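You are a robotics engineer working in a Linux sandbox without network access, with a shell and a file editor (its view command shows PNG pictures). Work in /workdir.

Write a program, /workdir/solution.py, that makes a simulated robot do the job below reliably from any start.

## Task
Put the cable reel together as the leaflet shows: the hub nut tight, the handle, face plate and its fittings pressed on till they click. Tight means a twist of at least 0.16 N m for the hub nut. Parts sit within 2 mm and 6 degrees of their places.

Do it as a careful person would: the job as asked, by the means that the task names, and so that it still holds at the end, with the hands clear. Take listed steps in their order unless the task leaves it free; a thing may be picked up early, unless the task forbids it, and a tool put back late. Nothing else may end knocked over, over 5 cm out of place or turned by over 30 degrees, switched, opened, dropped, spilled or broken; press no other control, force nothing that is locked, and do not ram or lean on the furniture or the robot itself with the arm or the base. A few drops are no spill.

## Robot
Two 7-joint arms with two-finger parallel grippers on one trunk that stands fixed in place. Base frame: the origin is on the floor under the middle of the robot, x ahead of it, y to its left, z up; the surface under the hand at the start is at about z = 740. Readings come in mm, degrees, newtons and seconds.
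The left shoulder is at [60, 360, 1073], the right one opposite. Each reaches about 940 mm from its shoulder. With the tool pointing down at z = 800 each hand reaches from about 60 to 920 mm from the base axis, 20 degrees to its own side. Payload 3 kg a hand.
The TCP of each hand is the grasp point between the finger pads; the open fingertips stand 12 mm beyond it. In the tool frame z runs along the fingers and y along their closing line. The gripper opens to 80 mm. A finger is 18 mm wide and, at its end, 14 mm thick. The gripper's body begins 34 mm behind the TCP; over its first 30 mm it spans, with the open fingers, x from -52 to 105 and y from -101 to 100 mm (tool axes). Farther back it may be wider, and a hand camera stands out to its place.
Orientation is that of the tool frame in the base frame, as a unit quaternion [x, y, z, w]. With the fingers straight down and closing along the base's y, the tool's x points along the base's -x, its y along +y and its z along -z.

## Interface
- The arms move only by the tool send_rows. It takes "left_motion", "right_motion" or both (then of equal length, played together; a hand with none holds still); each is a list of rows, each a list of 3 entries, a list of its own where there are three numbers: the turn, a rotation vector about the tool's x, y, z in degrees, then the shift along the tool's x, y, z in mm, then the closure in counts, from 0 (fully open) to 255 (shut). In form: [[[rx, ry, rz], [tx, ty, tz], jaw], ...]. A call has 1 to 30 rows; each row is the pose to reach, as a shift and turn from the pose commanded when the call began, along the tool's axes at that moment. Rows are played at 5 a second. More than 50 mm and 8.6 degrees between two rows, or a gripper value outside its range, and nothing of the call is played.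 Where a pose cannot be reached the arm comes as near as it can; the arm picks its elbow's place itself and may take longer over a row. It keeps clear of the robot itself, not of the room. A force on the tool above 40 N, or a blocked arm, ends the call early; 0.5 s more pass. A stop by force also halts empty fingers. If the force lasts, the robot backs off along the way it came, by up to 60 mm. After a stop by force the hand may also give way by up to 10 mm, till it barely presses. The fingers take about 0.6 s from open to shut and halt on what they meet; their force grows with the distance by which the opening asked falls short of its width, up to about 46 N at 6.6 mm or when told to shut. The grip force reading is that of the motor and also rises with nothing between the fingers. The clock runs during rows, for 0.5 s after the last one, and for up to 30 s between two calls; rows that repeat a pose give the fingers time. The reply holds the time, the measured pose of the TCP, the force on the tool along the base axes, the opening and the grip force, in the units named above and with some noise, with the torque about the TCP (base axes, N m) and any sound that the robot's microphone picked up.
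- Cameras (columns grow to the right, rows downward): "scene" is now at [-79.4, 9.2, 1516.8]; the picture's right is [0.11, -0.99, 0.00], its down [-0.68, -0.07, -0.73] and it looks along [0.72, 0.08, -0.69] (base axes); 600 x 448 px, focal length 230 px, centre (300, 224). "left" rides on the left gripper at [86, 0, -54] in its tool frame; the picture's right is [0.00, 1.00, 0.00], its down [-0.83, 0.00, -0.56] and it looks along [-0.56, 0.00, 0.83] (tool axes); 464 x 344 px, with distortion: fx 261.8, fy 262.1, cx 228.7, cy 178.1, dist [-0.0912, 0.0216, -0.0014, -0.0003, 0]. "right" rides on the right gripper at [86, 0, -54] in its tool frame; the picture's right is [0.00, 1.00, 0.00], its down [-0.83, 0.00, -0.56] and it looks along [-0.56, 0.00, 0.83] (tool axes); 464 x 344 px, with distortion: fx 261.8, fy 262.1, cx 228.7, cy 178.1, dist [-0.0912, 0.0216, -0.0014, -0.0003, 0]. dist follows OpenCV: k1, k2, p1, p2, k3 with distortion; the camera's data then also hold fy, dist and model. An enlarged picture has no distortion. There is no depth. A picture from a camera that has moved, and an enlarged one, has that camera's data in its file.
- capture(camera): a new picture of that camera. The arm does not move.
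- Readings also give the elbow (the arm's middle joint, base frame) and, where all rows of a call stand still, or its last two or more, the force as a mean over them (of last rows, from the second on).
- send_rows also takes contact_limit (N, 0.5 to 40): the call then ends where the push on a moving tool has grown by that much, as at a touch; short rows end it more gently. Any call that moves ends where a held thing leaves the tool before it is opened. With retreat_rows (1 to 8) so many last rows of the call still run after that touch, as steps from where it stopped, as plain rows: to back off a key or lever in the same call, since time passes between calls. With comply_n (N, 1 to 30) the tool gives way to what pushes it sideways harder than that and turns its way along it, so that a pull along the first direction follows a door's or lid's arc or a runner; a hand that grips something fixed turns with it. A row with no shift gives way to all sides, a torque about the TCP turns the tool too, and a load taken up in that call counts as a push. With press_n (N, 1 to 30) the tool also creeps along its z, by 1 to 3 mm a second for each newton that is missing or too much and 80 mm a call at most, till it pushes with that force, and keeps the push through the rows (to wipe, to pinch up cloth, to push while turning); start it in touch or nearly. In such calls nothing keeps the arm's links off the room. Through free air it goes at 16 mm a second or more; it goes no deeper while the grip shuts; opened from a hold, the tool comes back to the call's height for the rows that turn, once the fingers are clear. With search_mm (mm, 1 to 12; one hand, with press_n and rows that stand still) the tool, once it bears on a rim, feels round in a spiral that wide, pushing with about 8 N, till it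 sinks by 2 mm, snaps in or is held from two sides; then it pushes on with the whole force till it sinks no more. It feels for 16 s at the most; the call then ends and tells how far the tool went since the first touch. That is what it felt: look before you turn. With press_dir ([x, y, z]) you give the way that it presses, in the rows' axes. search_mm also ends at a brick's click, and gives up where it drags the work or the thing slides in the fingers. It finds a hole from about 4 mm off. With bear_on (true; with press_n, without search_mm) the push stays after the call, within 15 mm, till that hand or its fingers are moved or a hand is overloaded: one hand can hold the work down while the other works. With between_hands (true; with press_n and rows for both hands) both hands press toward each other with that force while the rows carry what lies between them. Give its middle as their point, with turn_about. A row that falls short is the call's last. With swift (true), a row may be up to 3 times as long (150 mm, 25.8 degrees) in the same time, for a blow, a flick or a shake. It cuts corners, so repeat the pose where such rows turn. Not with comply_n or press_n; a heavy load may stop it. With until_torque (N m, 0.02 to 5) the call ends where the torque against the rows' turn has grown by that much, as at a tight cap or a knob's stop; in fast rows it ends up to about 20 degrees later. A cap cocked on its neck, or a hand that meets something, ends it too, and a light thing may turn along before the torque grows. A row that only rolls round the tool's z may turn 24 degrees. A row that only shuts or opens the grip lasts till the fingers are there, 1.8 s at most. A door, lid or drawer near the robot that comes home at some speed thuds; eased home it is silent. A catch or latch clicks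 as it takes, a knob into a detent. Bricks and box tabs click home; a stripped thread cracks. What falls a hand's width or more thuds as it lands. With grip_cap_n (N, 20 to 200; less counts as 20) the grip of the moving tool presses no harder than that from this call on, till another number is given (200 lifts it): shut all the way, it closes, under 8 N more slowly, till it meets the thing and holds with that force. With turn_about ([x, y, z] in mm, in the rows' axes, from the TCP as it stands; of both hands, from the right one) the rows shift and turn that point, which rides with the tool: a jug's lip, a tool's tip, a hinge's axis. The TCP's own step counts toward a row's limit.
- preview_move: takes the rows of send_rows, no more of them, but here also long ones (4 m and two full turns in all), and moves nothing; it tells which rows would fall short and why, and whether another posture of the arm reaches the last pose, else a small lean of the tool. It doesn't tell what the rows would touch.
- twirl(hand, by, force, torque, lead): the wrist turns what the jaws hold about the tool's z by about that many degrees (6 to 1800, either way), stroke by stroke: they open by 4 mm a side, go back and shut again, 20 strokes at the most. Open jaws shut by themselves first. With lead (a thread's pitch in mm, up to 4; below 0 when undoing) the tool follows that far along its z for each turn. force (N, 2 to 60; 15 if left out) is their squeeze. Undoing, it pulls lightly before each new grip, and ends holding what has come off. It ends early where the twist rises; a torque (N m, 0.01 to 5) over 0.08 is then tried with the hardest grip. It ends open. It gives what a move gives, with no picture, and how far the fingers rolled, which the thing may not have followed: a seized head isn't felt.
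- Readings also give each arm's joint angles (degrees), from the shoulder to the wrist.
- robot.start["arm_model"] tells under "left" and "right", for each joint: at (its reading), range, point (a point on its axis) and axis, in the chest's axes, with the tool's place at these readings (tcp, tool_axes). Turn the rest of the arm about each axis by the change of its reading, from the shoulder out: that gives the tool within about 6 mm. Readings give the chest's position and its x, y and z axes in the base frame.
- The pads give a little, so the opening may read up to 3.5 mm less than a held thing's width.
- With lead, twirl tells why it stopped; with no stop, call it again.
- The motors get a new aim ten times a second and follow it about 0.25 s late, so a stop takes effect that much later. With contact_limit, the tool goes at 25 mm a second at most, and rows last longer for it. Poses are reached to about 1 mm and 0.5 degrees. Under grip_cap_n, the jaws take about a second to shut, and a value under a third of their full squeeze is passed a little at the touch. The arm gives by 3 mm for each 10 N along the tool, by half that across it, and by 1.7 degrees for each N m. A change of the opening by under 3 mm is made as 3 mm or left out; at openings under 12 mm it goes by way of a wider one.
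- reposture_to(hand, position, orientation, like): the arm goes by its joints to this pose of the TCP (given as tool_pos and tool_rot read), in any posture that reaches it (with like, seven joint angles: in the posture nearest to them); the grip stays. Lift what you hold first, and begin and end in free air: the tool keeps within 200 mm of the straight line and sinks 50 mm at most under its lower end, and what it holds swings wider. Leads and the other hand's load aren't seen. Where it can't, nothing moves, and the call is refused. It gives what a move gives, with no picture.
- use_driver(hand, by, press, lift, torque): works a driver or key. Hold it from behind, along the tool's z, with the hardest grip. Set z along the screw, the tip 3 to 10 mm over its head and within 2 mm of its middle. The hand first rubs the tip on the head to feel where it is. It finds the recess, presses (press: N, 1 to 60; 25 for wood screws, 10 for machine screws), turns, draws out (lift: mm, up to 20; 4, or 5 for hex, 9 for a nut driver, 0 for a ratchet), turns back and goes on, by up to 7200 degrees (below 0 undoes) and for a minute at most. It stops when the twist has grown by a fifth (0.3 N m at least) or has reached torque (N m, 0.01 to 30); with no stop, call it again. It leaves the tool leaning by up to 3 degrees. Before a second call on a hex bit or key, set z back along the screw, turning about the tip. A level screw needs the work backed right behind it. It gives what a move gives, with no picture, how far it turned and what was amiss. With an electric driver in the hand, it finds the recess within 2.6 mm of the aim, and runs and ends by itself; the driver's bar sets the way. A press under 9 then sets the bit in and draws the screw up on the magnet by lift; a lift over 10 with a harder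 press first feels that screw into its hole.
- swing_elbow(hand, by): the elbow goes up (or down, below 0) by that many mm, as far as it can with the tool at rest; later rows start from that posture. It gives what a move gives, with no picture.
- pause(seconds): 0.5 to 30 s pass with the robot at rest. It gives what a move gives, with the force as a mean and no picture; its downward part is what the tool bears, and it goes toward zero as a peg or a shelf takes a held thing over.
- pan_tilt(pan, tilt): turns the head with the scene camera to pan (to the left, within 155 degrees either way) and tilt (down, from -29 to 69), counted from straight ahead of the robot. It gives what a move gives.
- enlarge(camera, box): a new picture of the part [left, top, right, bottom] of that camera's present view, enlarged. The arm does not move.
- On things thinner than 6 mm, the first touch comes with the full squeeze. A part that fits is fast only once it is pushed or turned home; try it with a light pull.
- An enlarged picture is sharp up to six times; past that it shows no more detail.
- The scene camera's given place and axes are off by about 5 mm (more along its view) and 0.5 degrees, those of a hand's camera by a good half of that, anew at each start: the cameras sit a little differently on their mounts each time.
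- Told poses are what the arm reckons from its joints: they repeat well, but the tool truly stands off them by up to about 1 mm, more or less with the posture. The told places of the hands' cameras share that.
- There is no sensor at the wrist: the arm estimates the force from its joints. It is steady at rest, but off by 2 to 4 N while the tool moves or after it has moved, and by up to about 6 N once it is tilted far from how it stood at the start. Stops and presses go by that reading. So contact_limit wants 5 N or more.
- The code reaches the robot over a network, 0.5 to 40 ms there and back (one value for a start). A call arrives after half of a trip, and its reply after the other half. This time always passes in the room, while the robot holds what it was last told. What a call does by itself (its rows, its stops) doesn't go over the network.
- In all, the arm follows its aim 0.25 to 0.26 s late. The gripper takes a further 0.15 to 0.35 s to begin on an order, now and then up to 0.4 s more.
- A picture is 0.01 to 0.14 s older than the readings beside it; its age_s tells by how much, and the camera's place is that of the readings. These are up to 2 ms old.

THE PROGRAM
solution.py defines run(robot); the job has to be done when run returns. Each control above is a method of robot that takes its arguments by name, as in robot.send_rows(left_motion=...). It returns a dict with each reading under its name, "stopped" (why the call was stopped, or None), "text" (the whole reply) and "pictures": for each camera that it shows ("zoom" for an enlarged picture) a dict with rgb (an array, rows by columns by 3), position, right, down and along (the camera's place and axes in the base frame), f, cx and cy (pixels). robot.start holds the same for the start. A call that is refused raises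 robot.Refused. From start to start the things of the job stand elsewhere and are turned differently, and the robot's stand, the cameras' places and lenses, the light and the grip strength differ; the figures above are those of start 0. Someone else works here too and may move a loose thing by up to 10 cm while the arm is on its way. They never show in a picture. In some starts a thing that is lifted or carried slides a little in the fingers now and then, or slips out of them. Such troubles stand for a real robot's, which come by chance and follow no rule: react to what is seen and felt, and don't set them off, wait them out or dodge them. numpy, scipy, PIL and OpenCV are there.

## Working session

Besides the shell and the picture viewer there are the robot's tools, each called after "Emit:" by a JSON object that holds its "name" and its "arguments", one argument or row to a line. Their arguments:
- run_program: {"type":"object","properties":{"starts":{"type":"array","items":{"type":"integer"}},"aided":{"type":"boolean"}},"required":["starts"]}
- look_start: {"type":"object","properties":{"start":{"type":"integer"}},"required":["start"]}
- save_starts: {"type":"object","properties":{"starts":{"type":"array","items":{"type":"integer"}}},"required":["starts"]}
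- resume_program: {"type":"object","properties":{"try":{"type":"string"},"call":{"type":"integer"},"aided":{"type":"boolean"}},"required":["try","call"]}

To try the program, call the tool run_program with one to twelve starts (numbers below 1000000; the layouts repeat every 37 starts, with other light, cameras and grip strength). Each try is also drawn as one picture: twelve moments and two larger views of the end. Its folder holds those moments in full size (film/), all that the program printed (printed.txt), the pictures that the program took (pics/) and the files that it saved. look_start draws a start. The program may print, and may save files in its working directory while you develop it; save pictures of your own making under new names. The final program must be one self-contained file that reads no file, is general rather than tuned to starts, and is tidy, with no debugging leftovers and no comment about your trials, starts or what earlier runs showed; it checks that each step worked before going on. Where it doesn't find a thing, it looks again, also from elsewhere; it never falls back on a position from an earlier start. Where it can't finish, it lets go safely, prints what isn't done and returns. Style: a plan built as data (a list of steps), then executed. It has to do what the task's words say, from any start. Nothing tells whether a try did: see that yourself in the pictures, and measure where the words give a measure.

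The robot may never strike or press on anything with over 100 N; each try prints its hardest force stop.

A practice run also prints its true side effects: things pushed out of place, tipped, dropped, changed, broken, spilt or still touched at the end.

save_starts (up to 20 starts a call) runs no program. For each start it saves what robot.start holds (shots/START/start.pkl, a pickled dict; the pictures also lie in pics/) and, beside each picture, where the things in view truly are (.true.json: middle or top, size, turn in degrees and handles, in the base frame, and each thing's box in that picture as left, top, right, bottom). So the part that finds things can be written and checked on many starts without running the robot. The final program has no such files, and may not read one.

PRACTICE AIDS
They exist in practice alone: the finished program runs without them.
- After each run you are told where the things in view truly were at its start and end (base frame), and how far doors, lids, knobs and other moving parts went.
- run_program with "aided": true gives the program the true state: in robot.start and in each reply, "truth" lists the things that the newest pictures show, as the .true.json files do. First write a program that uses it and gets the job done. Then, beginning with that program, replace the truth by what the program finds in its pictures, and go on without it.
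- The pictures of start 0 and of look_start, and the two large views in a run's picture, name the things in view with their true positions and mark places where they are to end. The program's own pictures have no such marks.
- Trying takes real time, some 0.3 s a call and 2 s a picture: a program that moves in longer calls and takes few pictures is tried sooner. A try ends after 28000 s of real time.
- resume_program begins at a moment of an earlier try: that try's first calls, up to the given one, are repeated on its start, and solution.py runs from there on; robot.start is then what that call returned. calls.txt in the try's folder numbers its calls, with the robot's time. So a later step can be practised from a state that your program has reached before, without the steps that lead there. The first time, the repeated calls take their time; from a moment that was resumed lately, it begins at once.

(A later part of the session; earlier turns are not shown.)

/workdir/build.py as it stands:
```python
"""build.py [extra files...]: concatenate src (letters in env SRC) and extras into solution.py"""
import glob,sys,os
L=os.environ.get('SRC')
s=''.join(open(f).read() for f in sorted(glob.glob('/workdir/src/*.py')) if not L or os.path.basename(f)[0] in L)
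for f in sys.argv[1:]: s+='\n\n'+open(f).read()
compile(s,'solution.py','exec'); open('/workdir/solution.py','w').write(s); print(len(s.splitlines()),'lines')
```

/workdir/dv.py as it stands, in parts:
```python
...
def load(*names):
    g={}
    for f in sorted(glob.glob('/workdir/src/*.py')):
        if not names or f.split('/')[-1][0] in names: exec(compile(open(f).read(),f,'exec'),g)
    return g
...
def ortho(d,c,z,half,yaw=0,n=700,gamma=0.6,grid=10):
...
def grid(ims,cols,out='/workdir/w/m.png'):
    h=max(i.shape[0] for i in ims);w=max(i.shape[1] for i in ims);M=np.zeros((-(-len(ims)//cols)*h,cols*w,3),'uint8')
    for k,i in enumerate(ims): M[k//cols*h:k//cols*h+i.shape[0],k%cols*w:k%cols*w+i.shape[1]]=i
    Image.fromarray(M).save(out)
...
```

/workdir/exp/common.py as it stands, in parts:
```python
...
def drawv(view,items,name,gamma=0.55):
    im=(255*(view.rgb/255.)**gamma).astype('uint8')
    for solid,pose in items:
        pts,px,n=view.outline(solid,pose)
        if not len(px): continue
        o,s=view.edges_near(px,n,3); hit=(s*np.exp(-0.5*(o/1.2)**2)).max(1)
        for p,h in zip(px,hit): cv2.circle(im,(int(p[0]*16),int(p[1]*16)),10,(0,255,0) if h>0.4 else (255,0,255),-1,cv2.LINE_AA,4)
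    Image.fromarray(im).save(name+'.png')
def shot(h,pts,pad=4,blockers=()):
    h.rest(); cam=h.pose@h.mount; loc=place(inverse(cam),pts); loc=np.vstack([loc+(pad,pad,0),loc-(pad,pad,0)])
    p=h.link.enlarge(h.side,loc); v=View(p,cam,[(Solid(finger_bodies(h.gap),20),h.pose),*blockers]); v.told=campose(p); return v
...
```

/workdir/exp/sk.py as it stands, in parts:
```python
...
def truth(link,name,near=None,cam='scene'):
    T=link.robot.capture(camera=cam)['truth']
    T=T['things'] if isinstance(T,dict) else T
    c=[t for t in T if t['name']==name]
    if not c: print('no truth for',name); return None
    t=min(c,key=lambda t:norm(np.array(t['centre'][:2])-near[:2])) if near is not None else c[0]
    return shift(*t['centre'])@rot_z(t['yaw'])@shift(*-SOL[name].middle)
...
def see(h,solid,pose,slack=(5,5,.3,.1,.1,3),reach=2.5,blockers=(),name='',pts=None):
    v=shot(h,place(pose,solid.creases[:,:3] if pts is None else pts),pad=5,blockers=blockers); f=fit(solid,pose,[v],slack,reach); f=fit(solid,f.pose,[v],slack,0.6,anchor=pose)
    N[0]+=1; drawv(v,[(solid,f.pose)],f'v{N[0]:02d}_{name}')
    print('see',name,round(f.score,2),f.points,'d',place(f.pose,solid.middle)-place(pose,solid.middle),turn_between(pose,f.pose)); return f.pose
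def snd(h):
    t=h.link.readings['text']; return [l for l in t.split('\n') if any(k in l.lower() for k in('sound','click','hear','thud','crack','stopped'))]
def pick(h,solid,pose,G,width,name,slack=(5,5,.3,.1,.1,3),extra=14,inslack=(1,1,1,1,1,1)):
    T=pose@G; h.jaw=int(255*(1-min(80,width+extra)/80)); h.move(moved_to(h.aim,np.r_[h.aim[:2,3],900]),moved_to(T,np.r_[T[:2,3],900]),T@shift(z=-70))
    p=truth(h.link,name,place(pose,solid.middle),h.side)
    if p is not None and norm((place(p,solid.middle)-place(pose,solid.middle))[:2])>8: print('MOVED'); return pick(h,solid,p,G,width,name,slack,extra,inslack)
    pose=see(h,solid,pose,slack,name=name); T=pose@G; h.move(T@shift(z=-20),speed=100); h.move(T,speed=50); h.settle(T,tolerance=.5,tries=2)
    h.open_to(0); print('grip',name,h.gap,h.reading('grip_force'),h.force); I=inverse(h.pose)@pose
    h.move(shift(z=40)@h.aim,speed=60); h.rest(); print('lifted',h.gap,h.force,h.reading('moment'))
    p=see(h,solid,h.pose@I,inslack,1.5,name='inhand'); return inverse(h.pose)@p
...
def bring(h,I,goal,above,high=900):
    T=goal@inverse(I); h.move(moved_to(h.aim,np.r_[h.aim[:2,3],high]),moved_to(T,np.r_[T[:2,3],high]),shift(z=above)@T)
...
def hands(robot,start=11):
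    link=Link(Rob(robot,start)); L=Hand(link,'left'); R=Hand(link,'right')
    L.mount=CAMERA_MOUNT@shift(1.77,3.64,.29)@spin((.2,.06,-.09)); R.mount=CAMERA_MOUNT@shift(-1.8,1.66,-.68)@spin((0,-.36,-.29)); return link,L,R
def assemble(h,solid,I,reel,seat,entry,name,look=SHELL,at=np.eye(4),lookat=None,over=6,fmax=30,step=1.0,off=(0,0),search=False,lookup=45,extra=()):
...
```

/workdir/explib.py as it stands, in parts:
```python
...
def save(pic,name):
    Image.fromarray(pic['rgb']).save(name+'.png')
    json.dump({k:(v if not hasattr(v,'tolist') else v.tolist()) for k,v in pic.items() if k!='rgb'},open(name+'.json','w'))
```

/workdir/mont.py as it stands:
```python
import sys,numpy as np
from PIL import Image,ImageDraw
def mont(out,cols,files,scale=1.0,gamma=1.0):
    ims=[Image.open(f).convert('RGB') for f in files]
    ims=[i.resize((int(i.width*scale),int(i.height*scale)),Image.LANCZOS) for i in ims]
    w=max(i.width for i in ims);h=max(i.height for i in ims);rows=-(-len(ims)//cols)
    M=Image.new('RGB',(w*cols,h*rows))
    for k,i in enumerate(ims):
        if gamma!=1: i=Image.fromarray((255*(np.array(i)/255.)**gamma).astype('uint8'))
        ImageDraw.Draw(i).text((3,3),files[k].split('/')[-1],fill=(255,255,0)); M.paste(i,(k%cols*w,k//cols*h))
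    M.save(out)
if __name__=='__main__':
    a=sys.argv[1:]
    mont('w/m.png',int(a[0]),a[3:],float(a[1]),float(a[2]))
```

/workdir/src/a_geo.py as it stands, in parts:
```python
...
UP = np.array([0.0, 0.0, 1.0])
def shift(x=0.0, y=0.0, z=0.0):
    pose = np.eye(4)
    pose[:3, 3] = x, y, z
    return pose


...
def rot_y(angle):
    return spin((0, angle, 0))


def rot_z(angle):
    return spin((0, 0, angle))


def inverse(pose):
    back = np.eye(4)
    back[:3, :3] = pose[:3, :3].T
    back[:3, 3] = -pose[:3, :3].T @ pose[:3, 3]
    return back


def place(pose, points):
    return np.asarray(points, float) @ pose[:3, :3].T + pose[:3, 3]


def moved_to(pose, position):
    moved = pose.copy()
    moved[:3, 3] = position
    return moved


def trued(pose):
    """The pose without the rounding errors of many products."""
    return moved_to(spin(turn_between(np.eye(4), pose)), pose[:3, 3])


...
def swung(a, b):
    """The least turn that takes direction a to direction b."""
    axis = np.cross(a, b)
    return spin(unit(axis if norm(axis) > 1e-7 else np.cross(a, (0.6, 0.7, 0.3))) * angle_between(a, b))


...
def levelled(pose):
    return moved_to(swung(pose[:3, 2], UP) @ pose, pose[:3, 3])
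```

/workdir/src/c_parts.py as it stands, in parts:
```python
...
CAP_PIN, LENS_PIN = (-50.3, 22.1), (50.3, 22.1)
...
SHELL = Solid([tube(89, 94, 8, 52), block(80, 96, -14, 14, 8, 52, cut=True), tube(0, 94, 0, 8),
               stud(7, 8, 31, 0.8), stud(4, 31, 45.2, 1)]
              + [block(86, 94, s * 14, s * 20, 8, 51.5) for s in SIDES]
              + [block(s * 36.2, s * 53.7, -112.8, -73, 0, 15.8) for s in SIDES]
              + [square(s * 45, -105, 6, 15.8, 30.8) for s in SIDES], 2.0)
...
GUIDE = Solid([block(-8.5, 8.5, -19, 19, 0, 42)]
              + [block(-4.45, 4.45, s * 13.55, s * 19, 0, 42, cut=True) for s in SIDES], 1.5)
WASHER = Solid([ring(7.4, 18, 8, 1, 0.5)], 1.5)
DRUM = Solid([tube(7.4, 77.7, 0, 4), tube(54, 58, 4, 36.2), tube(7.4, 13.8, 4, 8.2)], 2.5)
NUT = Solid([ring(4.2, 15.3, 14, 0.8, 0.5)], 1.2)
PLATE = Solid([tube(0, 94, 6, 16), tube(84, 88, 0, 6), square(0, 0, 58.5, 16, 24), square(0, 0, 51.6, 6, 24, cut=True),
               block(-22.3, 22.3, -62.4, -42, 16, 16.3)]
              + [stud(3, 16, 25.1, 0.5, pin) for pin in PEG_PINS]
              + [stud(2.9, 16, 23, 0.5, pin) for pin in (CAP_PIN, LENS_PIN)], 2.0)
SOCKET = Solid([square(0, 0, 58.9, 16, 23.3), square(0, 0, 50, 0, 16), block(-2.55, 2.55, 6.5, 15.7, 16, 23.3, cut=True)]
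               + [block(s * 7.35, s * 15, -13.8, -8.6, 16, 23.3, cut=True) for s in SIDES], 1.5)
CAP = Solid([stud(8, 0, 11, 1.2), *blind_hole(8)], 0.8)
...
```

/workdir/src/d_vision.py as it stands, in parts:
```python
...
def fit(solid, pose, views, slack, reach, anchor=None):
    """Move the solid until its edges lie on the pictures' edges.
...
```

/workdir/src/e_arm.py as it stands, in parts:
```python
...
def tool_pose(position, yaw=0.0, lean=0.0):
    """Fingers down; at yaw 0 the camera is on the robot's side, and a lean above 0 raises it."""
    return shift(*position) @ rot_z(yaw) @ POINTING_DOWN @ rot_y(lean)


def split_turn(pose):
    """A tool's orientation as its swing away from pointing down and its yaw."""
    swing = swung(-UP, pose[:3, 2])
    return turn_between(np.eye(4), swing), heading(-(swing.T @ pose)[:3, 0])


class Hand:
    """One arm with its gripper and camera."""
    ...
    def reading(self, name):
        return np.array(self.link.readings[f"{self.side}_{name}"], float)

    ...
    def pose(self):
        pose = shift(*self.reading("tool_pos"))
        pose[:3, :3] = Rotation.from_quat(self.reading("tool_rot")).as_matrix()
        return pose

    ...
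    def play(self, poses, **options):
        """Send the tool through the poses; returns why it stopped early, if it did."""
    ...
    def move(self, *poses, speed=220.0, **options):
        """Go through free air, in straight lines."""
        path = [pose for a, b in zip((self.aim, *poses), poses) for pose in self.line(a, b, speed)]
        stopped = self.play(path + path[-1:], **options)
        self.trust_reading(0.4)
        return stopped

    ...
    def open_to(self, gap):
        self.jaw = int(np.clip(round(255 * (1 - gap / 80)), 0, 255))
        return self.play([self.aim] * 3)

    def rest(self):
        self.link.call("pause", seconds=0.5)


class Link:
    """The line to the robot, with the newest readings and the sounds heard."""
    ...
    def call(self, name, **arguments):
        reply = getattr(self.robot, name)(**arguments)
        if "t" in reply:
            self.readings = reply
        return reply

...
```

```bash
cd /workdir && head -62 runs/011_start11/printed.txt | cut -c1-420;  python mont.py 4 0.75 1 runs/011_start11/v{06,09,11,14,16,18,19,21,24,26}*.png
```

```text
see shell 0.68 1311 d [-0.41  0.21  0.16] [0.01 0.01 0.54]
[[0.16571043633032606, 0.9861744269156608, 0.00022580695833187103, 624.8538044475054], [-0.9861744229916567, 0.1657104832499829, -0.00020779348300563503, 32.77900284075179], [-0.0002423391992065246, -0.00018825149810501455, 0.9999999529165421, 749.6585502547894], [0.0, 0.0, 0.0, 1.0]]
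see carrying handle 0.6 477 d [-0.19  0.62  0.03] [ 0.03 -0.07  0.39]
grip carrying handle 16.0 49.7 [0.3 1.7 0.7]
lifted 16.0 [-0.8  1.2  1.4] [-0.14 -0.21 -0.34]
see inhand 0.67 332 d [-0.01 -0.2   0.22] [-0.4  -0.04  0.15]
see reel 0.69 722 d [0.43 0.62 0.4 ] [ 0.08 -0.02 -0.15]
see inhand2 0.64 327 d [-0.    0.17  0.4 ] [-0.03 -0.67  0.05]
aim err [-0.3  -0.09  0.16]
touch stopped in row 4 (left hand): the force on the tool changed  [-0.24  0.96 16.66] [-0.6  0.9  2.3] []
search 3.0 ['head pan, tilt: [0.5, 50.3]', 'stopped in row 3 (left hand): it sank and bears again, or is held from two sides; the commanded pose is now the measured one'] [-0.16  0.4   2.69] [-0.8  0.9  4.1]
touch stopped in row 5 (left hand): the force on the tool changed  [-0.15  0.49  2.69] [-0.5  0.2  2.6] []
part in seat [-0.13  0.59  2.69]
poke touch 3.0767375741340857 []
  dn 1.0 0.0 [-0.4  0.2  1.5] []
  dn 2.0 0.1 [-1.1  2.1  4.9] []
  dn 3.0 0.1 [-2.3  0.1  5.7] []
  dn 4.0 0.2 [-3.7  2.7  8.6] []
  dn 5.0 0.2 [-4.   1.2 10.3] []
  dn 6.0 0.2 [-2.   1.2 11.7] []
  dn 7.0 0.2 [-5.1  1.9 14.4] []
  dn 8.0 0.3 [-3.6  2.3 16.1] []
  dn 9.0 0.3 [-4.2  2.9 18.3] []
  dn 10.0 0.3 [-5.   3.5 20.6] []
  dn 11.0 0.3 [-5.8  4.  23. ] []
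  dn 12.0 0.4 [-6.6  4.5 24.9] []
  dn 13.0 0.4 [-7.3  5.3 27.1] []
  dn 14.0 1.3 [-8.3  5.4 27.9] ['heard: snap']
  dn 15.0 1.3 [-8.   5.2 27.8] []
  dn 16.0 1.3 [-11.1   6.2  31.9] []
poke end 1.7767375741341311
see handle_on 0.64 501 d [ 0.61 -0.11  0.9 ] [-0.06 -0.15  0.42]
see lead guide 0.75 291 d [ 0.16 -0.57  0.55] [0.01 0.02 0.65]
grip lead guide 16.3 49.7 [0.  2.  0.9]
lifted 16.3 [-0.3  1.1  0.7] [-0.19 -0.2  -0.33]
see inhand 0.77 258 d [-0.03 -0.09  0.43] [ 0.6   0.74 -0.1 ]
see reel 0.75 755 d [ 0.08  0.27 -0.27] [-0.04 -0.05  0.23]
see inhand2 0.75 258 d [ 0.01 -0.12  0.39] [-0.02  0.    0.06]
aim err [-0.61  0.13 -0.27]
touch stopped in row 19 (left hand): the force on the tool changed [ 0.34 -1.17  1.73] [-0.7  1.   1.9] []
  dn 1.0 0.0 [-0.7  1.5  2.5] []
  dn 2.0 0.0 [-1.5  2.3  4.5] []
  dn 3.0 0.0 [-2.2  2.9  6.3] []
  dn 4.0 0.0 [-2.9  3.4  7.8] []
  dn 5.0 0.1 [-3.3  2.1  9.5] []
  dn 6.0 0.1 [-4.1  2.5 11.3] []
  dn 7.0 0.1 [-5.1  3.3 13. ] []
  dn 8.0 0.1 [-2.8  3.2 14.4] []
  dn 9.0 0.1 [-3.5  3.5 16.1] []
  dn 10.0 0.1 [-3.4  3.7 17.6] []
  dn 11.0 0.1 [-5.2  4.8 19.9] []
  dn 12.0 0.1 [-6.1  5.2 21.6] []
part in seat [ 0.08 -1.71  1.63]
see guide_on 0.75 173 d [1.33 0.97 1.69] [ 0.04  0.02 -0.15]
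[[0.1671183784358613, 0.9859363069945295, -0.0010228093466335096, 625.3966494071691], [-0.9859365951796608, 0.16711752006503966, -0.0008745129216275193, 33.70153173145218], [-0.0006912846788602113, 0.00115457234612135, 0.9999990945436851, 749.8020520711183], [0.0, 0.0, 0.0, 1.0]]
see nylon washer 0.81 272 d [ 0.09 -0.4  -0.15] [-0.01  0.02  0.  ]
grip nylon washer 34.2 50.0 [-0.8 -0.2  2.3]
lifted 34.2 [0.  0.6 0.3] [-0.11  0.   -0.18]
see inhand 0.79 220 d [ 0.14 -0.45 -0.03] [-0.16  0.18 -0.  ]
see reel 0.53 915 d [0.05 0.47 0.36] [-0.04  0.18  0.14]
see inhand2 0.8 220 d [-0.13 -0.    0.32] [ 0.   -0.04  0.  ]
aim err [-0.24 -0.16  0.1 ]
```

```bash
cd /workdir
python - <<'E'
import json,glob,collections
S=collections.defaultdict(set)
for f in glob.glob('/workdir/shots/*/pics/*.true.json'):
    for t in json.load(open(f))['things']: S[t['name']].add(tuple(t['size']))
for k,v in S.items(): print(k,v)
E
cat > exp/e3.py <<'E'
def run(robot):
    link,L,R=hands(robot); print([k for k in robot.start])
    reel=levelled(np.array([[0.161,0.98695,0,625.85],[-0.98695,0.161,0,34.2],[0,0,1,749.8],[0,0,0,1]])); reel=trued(reel)
    P=shift(364,-6,753)@rot_y(-44)@shift(0,0,-7); vs=[]
    R.open_to(46)
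    for T in (tool_pose((364,-6,850),0,0),P@tool_pose((0,0,90),0,0)):
        R.move(T); vs.append(shot(R,place(P,NUT.creases[:,:3]),6))
    f=fit(NUT,P,vs,[4,4,4,5,5,5],3); f=fit(NUT,f.pose,vs,[4,4,4,5,5,5],.8); print(f.score,place(f.pose,(0,0,7)),f.pose[:3,2]); P=f.pose
    for k,v in enumerate(vs): drawv(v,[(NUT,P)],f'nut{k}'); pickle.dump((v.rgb,v.f,v.centre,v.pose,P),open(f'nut{k}.pkl','wb'))
    P=moved_to(swung(UP,P[:3,2]),P[:3,3]); T=P@tool_pose((0,0,14.5)); R.move(T@shift(z=-20),speed=80); R.move(T,speed=40); print(R.force,R.reading('joint angles')); R.open_to(0); print(R.gap,R.force)
    I=inverse(R.pose)@P; R.move(shift(-10,0,40)@R.aim,speed=60); I=inverse(R.pose)@see(R,NUT,R.pose@I,(1,1,1,2,2,.01),1.5,name='in'); print(I)
    I=inverse(R.pose)@see(R,NUT,R.pose@I,(1,1,1,2,2,.01),1.5,name='in')
    seat=shift(0,0,33)@rot_z(81)
    reel=assemble(R,NUT,I,reel,seat,12.2,'nut',over=2,fmax=10,search=False,extra=[(DRUM,reel@shift(0,0,17)),(WASHER,reel@shift(0,0,25.5))])
    print(reel.tolist(),I.tolist())
    for k in range(3):
        r=link.call('twirl',hand='right',by=360,force=20,lead=1.25,torque=0.25); print(r['text'].split('\n')[-3:],R.pose[:3,3],R.gap,R.force,R.reading('moment'),split_turn(R.pose))
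E
python build.py exp/common.py exp/sk.py exp/e3.py
```

```text
reel shell {(188.0, 207.0, 53.0)}
lead guide {(17.0, 38.0, 43.0)}
nylon washer {(36.0, 36.0, 8.0)}
winding drum {(156.0, 156.0, 38.0)}
carrying handle {(106.0, 50.0, 18.0)}
hub nut {(32.0, 30.0, 15.0)}
face plate {(188.0, 188.0, 27.0)}
socket module {(59.0, 59.0, 25.0)}
reset cap {(16.0, 16.0, 11.0)}
pilot lens {(16.0, 16.0, 11.0)}
winding peg {(14.0, 14.0, 24.0)}
lifeboat {(36.0, 13.0, 13.0)}
grey work board {(800.0, 360.0, 9.0)}
reel leaflet {(420.0, 193.0, 265.0)}
cabin block {(30.0, 46.0, 15.0)}
697 lines
```

Emit:
{"name": "resume_program", "arguments": {
  "try": "011_start11",
  "call": 196,
  "aided": true
}}

```text
start 11: the program ran to its end; ended at 398 s after 38 calls; force stops 0; side effects: none; picture: runs/012_start11/film.png
truly, at the start (base frame, mm): reel shell middle [616.0, 31.0, 775.0], turned -81.0 degrees; lead guide middle [416.0, 223.0, 770.0], turned 126.0 degrees; nylon washer middle [407.0, 165.0, 753.0], turned 158.0 degrees; nylon washer middle [415.0, 100.0, 753.0], turned -90.0 degrees; winding drum middle [660.0, 262.0, 768.0], turned 66.0 degrees; carrying handle middle [445.0, 363.0, 758.0], turned 28.0 degrees; hub nut middle [364.0, -6.0, 753.0], turned 78.0 degrees; face plate middle [653.0, -207.0, 762.0], turned -87.0 degrees; socket module middle [430.0, -34.0, 761.0], turned -90.0 degrees; reset cap middle [516.0, -130.0, 754.0], turned 53.0 degrees; pilot lens middle [527.0, -251.0, 754.0], turned -156.0 degrees; winding peg middle [597.0, -356.0, 756.0], turned -9.0 degrees; grey work board middle [550.0, 20.0, 744.0], turned -90.0 degrees; lifeboat middle [525.0, -530.0, 746.0], turned -90.0 degrees; reel leaflet middle [916.0, 68.0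, 873.0], turned -92.0 degrees; cabin block middle [625.0, -535.0, 747.0], turned -90.0 degrees
truly, at the end (base frame, mm): reel shell middle [617.0, 32.0, 775.0], turned -81.0 degrees; lead guide middle [640.0, -55.0, 779.0], turned -81.0 degrees; nylon washer middle [627.0, 33.0, 779.0], turned -91.0 degrees; winding drum middle [627.0, 33.0, 785.0], turned 63.0 degrees; carrying handle middle [505.0, 14.0, 775.0], turned -81.0 degrees; hub nut middle [626.0, 33.0, 795.0], turned 73.0 degrees; face plate middle [653.0, -207.0, 762.0], turned -87.0 degrees; socket module middle [430.0, -34.0, 761.0], turned -90.0 degrees; reset cap middle [516.0, -130.0, 754.0], turned 53.0 degrees; grey work board middle [550.0, 20.0, 744.0], turned -90.0 degrees; reel leaflet middle [916.0, 68.0, 873.0], turned -92.0 degrees; teal shorts middle [897.0, -284.0, 773.0], its own corners (two of the hem, then the upper outer ends) [[848.0, -274.0, 741.0], [854.0, -391.0, 741.0], [963.0, -405.0, 744.0], [988.0, -256.0, 743.0]], the middle of its top edge [917.0, -360.0, 741.0], 18% lying open; open gear bag middle [860.0, 385.0, 794.0]
['stopped', 'text', 't', 'left_tool_pos', 'left_tool_rot', 'left_force', 'left_moment', 'left_finger_gap', 'left_grip_force', 'left_joint angles', 'left_elbow', 'right_tool_pos', 'right_tool_rot', 'right_force', 'right_moment', 'right_finger_gap', 'right_grip_force', 'right_joint angles', 'right_elbow', "left joints allow a turn about the tool's z of", 'chest position', 'chest axes', 'head pan, tilt', 'truth', 'pictures', 'arm_model']
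0.3580066781342588 [363.1   -6.72 753.98] [-0.68  0.03  0.73]
[0.  2.4 0.6] [  30.6   29.1   25.   139.9 -109.1   47.5 -206.6]
29.8 [ 0.6  2.7 -0.3]
see in 0.31 202 d [-0.56 -0.06 -0.67] [-0.16 -0.93 -0.  ]
[[-1.   -0.    0.02  0.48]
 [-0.    1.   -0.   -0.29]
 [-0.02 -0.   -1.   14.62]
 [ 0.    0.    0.    1.  ]]
see in 0.33 204 d [-2.37  0.45 -0.23] [ 2.22  0.75 -0.  ]
see reel 0.56 759 d [ 0.13 -0.19  0.28] [-0.02  0.06 -0.01]
see inhand2 0.34 203 d [-0.31 -0.04  0.33] [-0.08  0.12  0.  ]
aim err [-0.75 -0.2   0.02]
touch stopped in row 5 (right hand): the force on the tool changed [ 0.13  0.4  15.22] [-0.6 -0.3 -0.3] []
  dn 1.0 0.4 [-1.6 -1.   1.9] []
  dn 2.0 0.5 [-1.1 -0.7  4.5] []
part in seat [-1.07 -0.37 14.71]
[[0.1609117534724138, 0.9869681668567487, 0.0011158879262167644, 625.9526880666389], [-0.9869687865680719, 0.16091147915322385, 0.00033198956194112296, 33.999252997738374], [0.00014810395258771125, -0.0011547675750306161, 0.9999993222883037, 750.0644338999499], [0.0, 0.0, 0.0, 1.0]] [[-0.9996317054650574, -0.026621180795721552, 0.005269360688096195, 2.4603124675073786], [-0.02676960721309185, 0.9991777245335136, -0.030450992195453642, 0.3301504573166767], [-0.0044543864534346694, -0.03058083597732916, -0.9995223713915811, 13.164302527770303], [0.0, 0.0, 0.0, 1.0]]
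['head pan, tilt: [0.5, 50.3]', 'fingers rolled: 360.0', 'strokes: 4'] [627.2  34.1 806.5] 46.1 [ 0.5 -0.1 -0.2] [ 0.14 -0.11  0.01] (array([-2.29,  0.08,  0.  ]), 1.7187444872893616)
['head pan, tilt: [0.5, 50.3]', 'fingers rolled: 360.0', 'strokes: 4'] [627.3  34.3 805.5] 47.0 [0.8 0.  0.2] [-0.06 -0.01 -0.09] (array([-2.98,  0.08,  0.  ]), 1.3750327092781998)
['head pan, tilt: [0.5, 50.3]', 'fingers rolled: 360.0', 'strokes: 4'] [627.1  34.  804.5] 47.4 [0.3 0.1 0. ] [ 0.01 -0.02  0.  ] (array([-3.33,  0.3 ,  0.  ]), 1.376408986079389)
```

```bash
cd /workdir && python mont.py 4 0.85 1 runs/012_start11/nut?.png runs/012_start11/v*.png runs/012_start11/film/$(ls runs/012_start11/film | tail -1); ls runs/012_start11/film; tail -5 runs/012_start11/calls.txt
```

```text
00_0s.png
01_24s.png
02_42s.png
03_68s.png
04_84s.png
05_112s.png
06_134s.png
07_169s.png
08_198s.png
09_253s.png
10_298s.png
11_398s.png
230 306.8 s send_rows
231 307.5 s send_rows
232 337.4 s twirl
233 367.9 s twirl
234 398.4 s twirl
```

View /workdir/w/m.png

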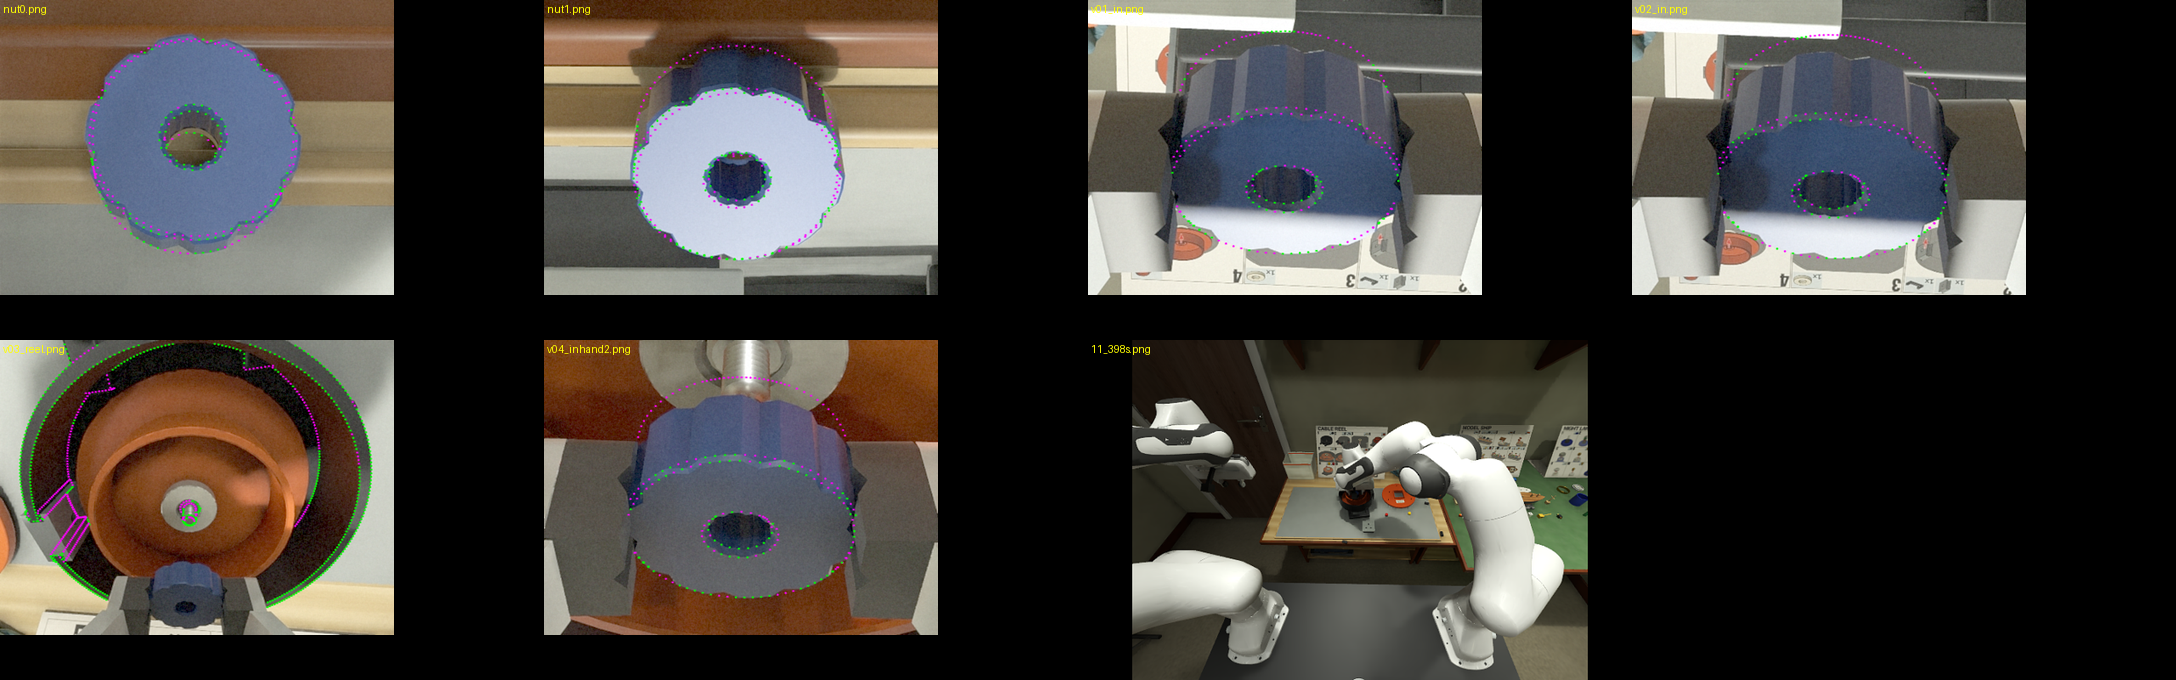

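```bash
cd /workdir && cat > w/t.py <<'E'
import sys; sys.path.insert(0,'/workdir')
from dv import *; import pickle
g=load(); globals().update(g)
ims=[]
for k in range(2):
    rgb,f,c,cam,P=pickle.load(open(f'runs/012_start11/nut{k}.pkl','rb'))
    C=inverse(P)@cam; d=dict(rgb=rgb,f=f,cx=c[0],cy=c[1],position=C[:3,3],right=C[:3,0],down=C[:3,1],along=C[:3,2])
    ims.append(ortho(d,(0,0),14,20,grid=5))
grid(ims,2)
E
python w/t.py
cat > exp/e4.py <<'E'
def run(robot):
    link=Link(robot); R=Hand(link,'right'); print(link.readings['text'])
    for k in range(4):
        r=link.call('twirl',hand='right',by=720,force=20,lead=1.25,torque=0.25); print(r['text'].split('\n')[-4:],r['stopped'],R.pose[:3,3],R.gap,R.force,R.reading('moment'),split_turn(R.pose))
        if r['stopped']: break
    print({k:v for k,v in r.items() if k not in('text','pictures') and not k.startswith(('left_','right_'))})
E
python build.py exp/common.py exp/sk.py exp/e4.py
```

```text
686 lines
```

Emit:
{"name": "resume_program", "arguments": {
  "try": "012_start11",
  "call": 234
}}

```text
start 11: the program ran to its end; ended at 496 s after 2 calls; force stops 0; side effects: none; picture: runs/013_start11/film.png
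truly, at the start (base frame, mm): reel shell middle [616.0, 31.0, 775.0], turned -81.0 degrees; lead guide middle [416.0, 223.0, 770.0], turned 126.0 degrees; nylon washer middle [407.0, 165.0, 753.0], turned 158.0 degrees; nylon washer middle [415.0, 100.0, 753.0], turned -90.0 degrees; winding drum middle [660.0, 262.0, 768.0], turned 66.0 degrees; carrying handle middle [445.0, 363.0, 758.0], turned 28.0 degrees; hub nut middle [364.0, -6.0, 753.0], turned 78.0 degrees; face plate middle [653.0, -207.0, 762.0], turned -87.0 degrees; socket module middle [430.0, -34.0, 761.0], turned -90.0 degrees; reset cap middle [516.0, -130.0, 754.0], turned 53.0 degrees; pilot lens middle [527.0, -251.0, 754.0], turned -156.0 degrees; winding peg middle [597.0, -356.0, 756.0], turned -9.0 degrees; grey work board middle [550.0, 20.0, 744.0], turned -90.0 degrees; lifeboat middle [525.0, -530.0, 746.0], turned -90.0 degrees; reel leaflet middle [916.0, 68.0, 873.0], turned -92.0 degrees; cabin block middle [625.0, -535.0, 747.0], turned -90.0 degrees
truly, at the end (base frame, mm): reel shell middle [617.0, 30.0, 775.0], turned -83.0 degrees; lead guide middle [636.0, -58.0, 779.0], turned -83.0 degrees; nylon washer middle [626.0, 31.0, 779.0], turned -94.0 degrees; winding drum middle [626.0, 31.0, 785.0], turned 61.0 degrees; carrying handle middle [504.0, 17.0, 775.0], turned -83.0 degrees; hub nut middle [626.0, 32.0, 791.0], turned 34.0 degrees; face plate middle [653.0, -207.0, 762.0], turned -87.0 degrees; socket module middle [430.0, -34.0, 761.0], turned -90.0 degrees; grey work board middle [550.0, 20.0, 744.0], turned -90.0 degrees; reel leaflet middle [916.0, 68.0, 873.0], turned -92.0 degrees; teal shorts middle [897.0, -284.0, 773.0], its own corners (two of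 the hem, then the upper outer ends) [[848.0, -274.0, 741.0], [854.0, -391.0, 741.0], [963.0, -405.0, 744.0], [988.0, -256.0, 743.0]], the middle of its top edge [917.0, -360.0, 741.0], 18% lying open; open gear bag middle [860.0, 385.0, 794.0]
t: 398.4
left_tool_pos: [418.7, 479.7, 1049.8]
left_tool_rot: [-0.001, 1.0, 0.0, 0.002]
left_force: [-1.2, 0.8, 0.8]
left_mean force: [-1.28, 0.72, 0.82]
left_moment: [-0.41, -0.12, -0.15]
left_finger_gap: 49.6
left_grip_force: 0.0
left_joint angles: [11.7, -32.8, -28.7, 150.3, -17.3, 60.1, -4.2]
left_elbow: [-40.1, 421.0, 1378.2]
right_tool_pos: [627.0, 34.0, 804.0]
right_tool_rot: [-0.012, 1.0, -0.029, -0.003]
right_force: [0.3, 0.1, 0.0]
right_mean force: [0.11, -0.03, 0.0]
right_moment: [0.01, -0.02, 0.0]
right_finger_gap: 47.4
right_grip_force: 0.0
right_joint angles: [36.5, 45.9, -1.5, 90.1, -2.0, 46.2, 35.5]
right_elbow: [290.0, -192.2, 1233.0]
chest position: [-0.3, 0.0, 1072.9]
chest axes: [[1.0, 0.0, 0.0], [0.0, 1.0, 0.0], [0.0, 0.0, 1.0]]
head pan, tilt: [0.5, 50.3]
fingers rolled: 360.0
strokes: 4
['chest axes: [[1.0, 0.0, 0.0], [0.0, 1.0, 0.0], [0.0, 0.0, 1.0]]', 'head pan, tilt: [0.5, 50.3]', 'fingers rolled: 720.0', 'strokes: 6'] None [627.2  33.5 801.8] 47.4 [0.8 1.9 1.3] [-0.05  0.06 -0.05] (array([-3.32,  0.32,  0.  ]), 0.8021278119334115)
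['head pan, tilt: [0.5, 50.3]', 'fingers rolled: 397.0', 'strokes: 5', 'stopped: the twist at the wrist rose to the torque asked for'] the twist at the wrist rose to the torque asked for [626.   31.6 799.8] 46.4 [0.2 0.1 1.4] [ 0.1  -0.15  0.02] (array([-2.85,  0.46,  0.  ]), -4.471273792292602)
{'stopped': 'the twist at the wrist rose to the torque asked for', 't': 495.6, 'chest position': [-0.3, 0.0, 1072.9], 'chest axes': [[1.0, 0.0, 0.0], [0.0, 1.0, 0.0], [0.0, 0.0, 1.0]], 'head pan, tilt': [0.5, 50.3], 'fingers rolled': 397.0, 'strokes': 5}
```

View /workdir/w/m.png

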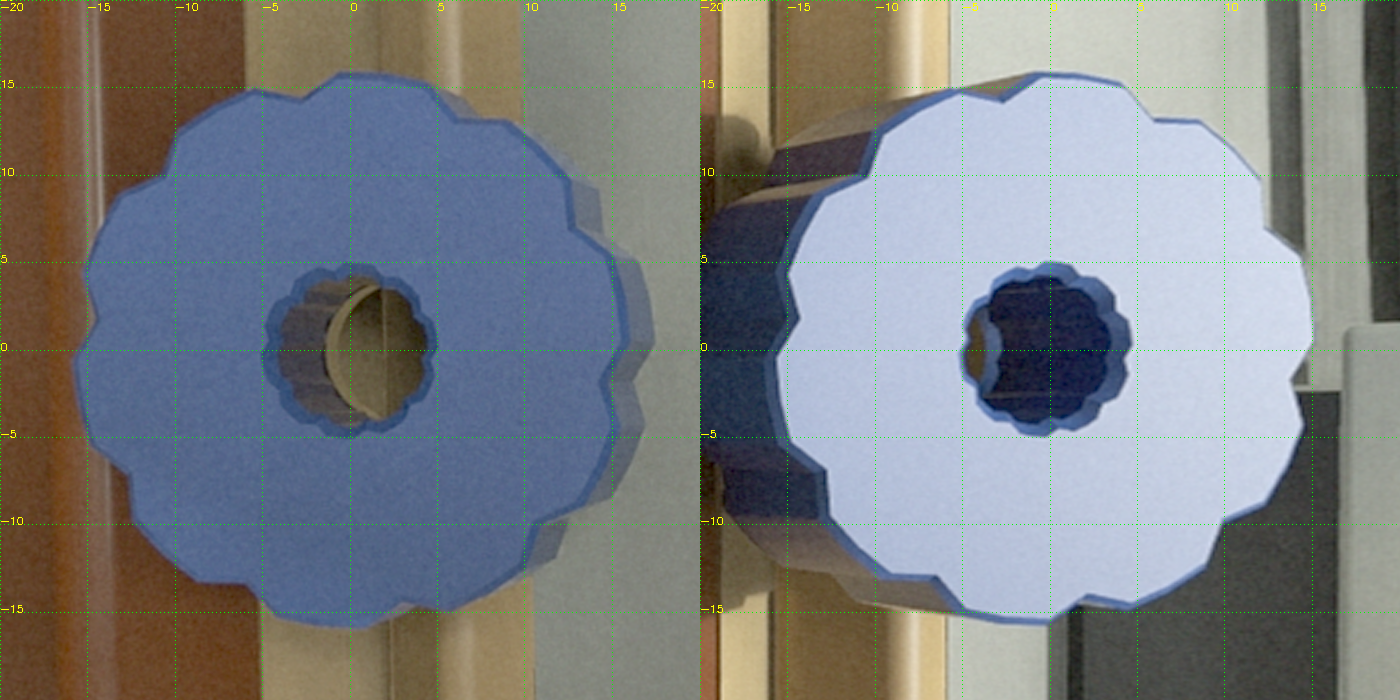

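```bash
cd /workdir && cat > exp/e4.py <<'E'
def run(robot):
    link=Link(robot); R=Hand(link,'right'); R.jaw=int(255*(1-46/80))
    T=tool_pose((626,31.8,798.5),-40); R.move(T,speed=30); R.open_to(0); R.rest(); m0=R.reading('moment'); print(R.gap,R.force,m0)
    for k in range(16):
        s=R.play([R.aim@rot_z(3),R.aim@rot_z(6),R.aim@rot_z(6)],press_n=20); print(round(split_turn(R.pose)[1],1),R.pose[:3,3],R.force,R.reading('moment')-m0,snd(R),R.gap)
        if k in (2,5,10): print([ (t['name'],t['yaw']) for t in robot.capture(camera='right')['truth'] if t['name'] in('hub nut','reel shell')])
E
python build.py exp/common.py exp/sk.py exp/e4.py
```

```text
686 lines
```

Emit:
{"name": "resume_program", "arguments": {
  "try": "013_start11",
  "call": 236,
  "aided": true
}}

```text
start 11: the program ran to its end; ended at 517 s after 22 calls; force stops 0; side effects: kit washer1 is still touched; kit nut is still touched; picture: runs/014_start11/film.png
truly, at the start (base frame, mm): reel shell middle [616.0, 31.0, 775.0], turned -81.0 degrees; lead guide middle [416.0, 223.0, 770.0], turned 126.0 degrees; nylon washer middle [407.0, 165.0, 753.0], turned 158.0 degrees; nylon washer middle [415.0, 100.0, 753.0], turned -90.0 degrees; winding drum middle [660.0, 262.0, 768.0], turned 66.0 degrees; carrying handle middle [445.0, 363.0, 758.0], turned 28.0 degrees; hub nut middle [364.0, -6.0, 753.0], turned 78.0 degrees; face plate middle [653.0, -207.0, 762.0], turned -87.0 degrees; socket module middle [430.0, -34.0, 761.0], turned -90.0 degrees; reset cap middle [516.0, -130.0, 754.0], turned 53.0 degrees; pilot lens middle [527.0, -251.0, 754.0], turned -156.0 degrees; winding peg middle [597.0, -356.0, 756.0], turned -9.0 degrees; grey work board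 middle [550.0, 20.0, 744.0], turned -90.0 degrees; lifeboat middle [525.0, -530.0, 746.0], turned -90.0 degrees; reel leaflet middle [916.0, 68.0, 873.0], turned -92.0 degrees; cabin block middle [625.0, -535.0, 747.0], turned -90.0 degrees
truly, at the end (base frame, mm): reel shell middle [618.0, 33.0, 775.0], turned -86.0 degrees; lead guide middle [633.0, -57.0, 779.0], turned -86.0 degrees; nylon washer middle [627.0, 33.0, 779.0], turned -128.0 degrees; winding drum middle [627.0, 33.0, 785.0], turned 55.0 degrees; carrying handle middle [504.0, 25.0, 775.0], turned -86.0 degrees; hub nut middle [627.0, 33.0, 791.0], turned 26.0 degrees; face plate middle [653.0, -207.0, 762.0], turned -87.0 degrees; socket module middle [430.0, -34.0, 761.0], turned -90.0 degrees; grey work board middle [550.0, 20.0, 744.0], turned -90.0 degrees; reel leaflet middle [916.0, 68.0, 873.0], turned -92.0 degrees; teal shorts middle [897.0, -284.0, 773.0], its own corners (two of the hem, then the upper outer ends) [[848.0, -274.0, 741.0], [854.0, -391.0, 741.0], [963.0, -405.0, 744.0], [988.0, -256.0, 743.0]], the middle of its top edge [917.0, -360.0, 741.0], 18% lying open; open gear bag middle [860.0, 385.0, 794.0]
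29.8 [-0.1 -0.2  1.2] [ 0.12 -0.08 -0.05]
-45.0 [625.9  31.9 799.1] [-8.2 -5.9 19.8] [-0.09  0.12  0.52] [] 29.8
-50.6 [627.1  31.2 798.6] [-4.2 -6.4 19.2] [-0.13  0.19  0.81] [] 30.4
-57.0 [627.4  30.7 798.3] [-4.9 -7.1 18.9] [-0.06  0.14  0.6 ] [] 31.0
[('reel shell', -83.0), ('hub nut', 28.0)]
-63.5 [627.1  30.9 798. ] [-6.  -7.2 20.4] [-0.09  0.1   0.39] [] 31.0
-70.0 [626.9  31.5 797. ] [-5.  -5.  18.9] [-0.25  0.2   0.22] [] 30.7
-76.2 [626.6  31.8 795.7] [-3.6 -2.4 18.5] [-0.2   0.11  0.03] [] 30.1
[('reel shell', -83.0), ('hub nut', 29.0)]
-80.6 [626.6  31.9 795.2] [-3.9 -3.9 19.5] [-0.21  0.31  0.95] [] 29.8
-85.9 [627.5  32.9 795.3] [-2.3 -2.7 19. ] [-0.2   0.03  1.34] [] 30.1
-92.3 [627.5  33.4 795.3] [-2.3 -1.  20. ] [-0.08  0.21  1.04] [] 30.7
-98.8 [627.5  33.2 795.3] [-1.9 -0.3 20.6] [0.   0.14 0.79] [] 31.0
-105.1 [627.3  32.6 795.3] [-2.1 -1.9 20.2] [-0.11  0.31  0.59] [] 31.0
[('reel shell', -86.0), ('hub nut', 26.0)]
-111.6 [627.2  32.7 795.4] [-2.1  0.3 18.3] [-0.16  0.27  0.43] [] 30.4
-117.1 [627.   32.6 795.4] [-1.5  0.  18.4] [0.08 0.32 0.59] [] 29.8
-118.0 [626.8  32.8 795.4] [-1.8 -0.9 18. ] [0.04 0.3  0.66] [] 29.8
-118.0 [626.8  32.8 795.4] [-0.9 -1.  17.9] [0.03 0.29 0.62] [] 29.8
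-118.2 [626.8  32.8 795.4] [-1.  -0.8 17.9] [0.   0.26 0.59] [] 29.8
```

```bash
cd /workdir
cat > exp/e5.py <<'E'
def run(robot):
    link,L,R=hands(robot); R.jaw=int(255*(1-46/80)); R.move(tool_pose((626,31,950)))
    reel=shift(626,31,749.8)@rot_z(-83); D=[(DRUM,reel@shift(0,0,17))]; reel=see(R,SHELL,reel,(2,2,.3,.1,.1,2),blockers=D,name='shell')
    see(R,GUIDE,reel@shift(90,0,9),(1,1,2,1,1,1),blockers=[(SHELL,reel)],name='guide')
    P=shift(653,-207,749.5)@rot_z(-87)
    I=pick(R,PLATE,P,tool_pose((0,0,29.2),90),58.5,'face plate',extra=14)
    bring(R,I,reel@shift(0,0,46),60); L.move(tool_pose((480,300,830),110,-35)); v=shot(L,place(R.pose@I,PLATE.creases[:,:3])); drawv(v,[(PLATE,R.pose@I),(SHELL,reel)],'under'); Image.fromarray(v.rgb).save('under_raw.png')
    L.move(tool_pose((420,480,1050)))
    reel=assemble(R,PLATE,I,reel,shift(0,0,46),6,'plate',over=20,fmax=37,search=True,lookup=10)
    R.open_to(72); R.move(shift(z=90)@R.aim,speed=80); top=see(R,PLATE,reel@shift(0,0,46),(1,1,3,1,1,1),name='plate_on'); print(top.tolist())
    P=truth(link,'socket module'); P[2,3]=749.5
    I=pick(R,SOCKET,P,tool_pose((0,0,27),90),58.9,'socket module',extra=14)
    top=assemble(R,SOCKET,I,top,shift(0,0,8),16,'socket',look=PLATE,over=20,fmax=37,search=True,lookup=60)
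    R.open_to(72); R.move(shift(z=90)@R.aim,speed=80); see(R,SOCKET,top@shift(0,0,8),(1,1,3,1,1,1),name='socket_on')
    for name,pin in (('reset cap',CAP_PIN),('pilot lens',LENS_PIN)):
        P=shift(*{'reset cap':(516,-130),'pilot lens':(527,-251)}[name],749.5)
        I=pick(R,CAP,P,tool_pose((0,0,13.5),0),16,name,slack=(5,5,.3,.1,.1,.01),inslack=(1,1,1,1,1,.01))
        top=assemble(R,CAP,I,top,shift(*pin,16)@rot_z(173),7,name,look=PLATE,over=16,fmax=30,search=True,lookup=30,extra=[(SOCKET,top@shift(0,0,8))])
        R.open_to(24); R.move(shift(z=60)@R.aim,speed=80); see(R,CAP,top@shift(*pin,16),(1,1,3,1,1,.01),name='cap_on')
    print(top.tolist())
E
python build.py exp/common.py exp/sk.py exp/e5.py
```

```text
700 lines
```

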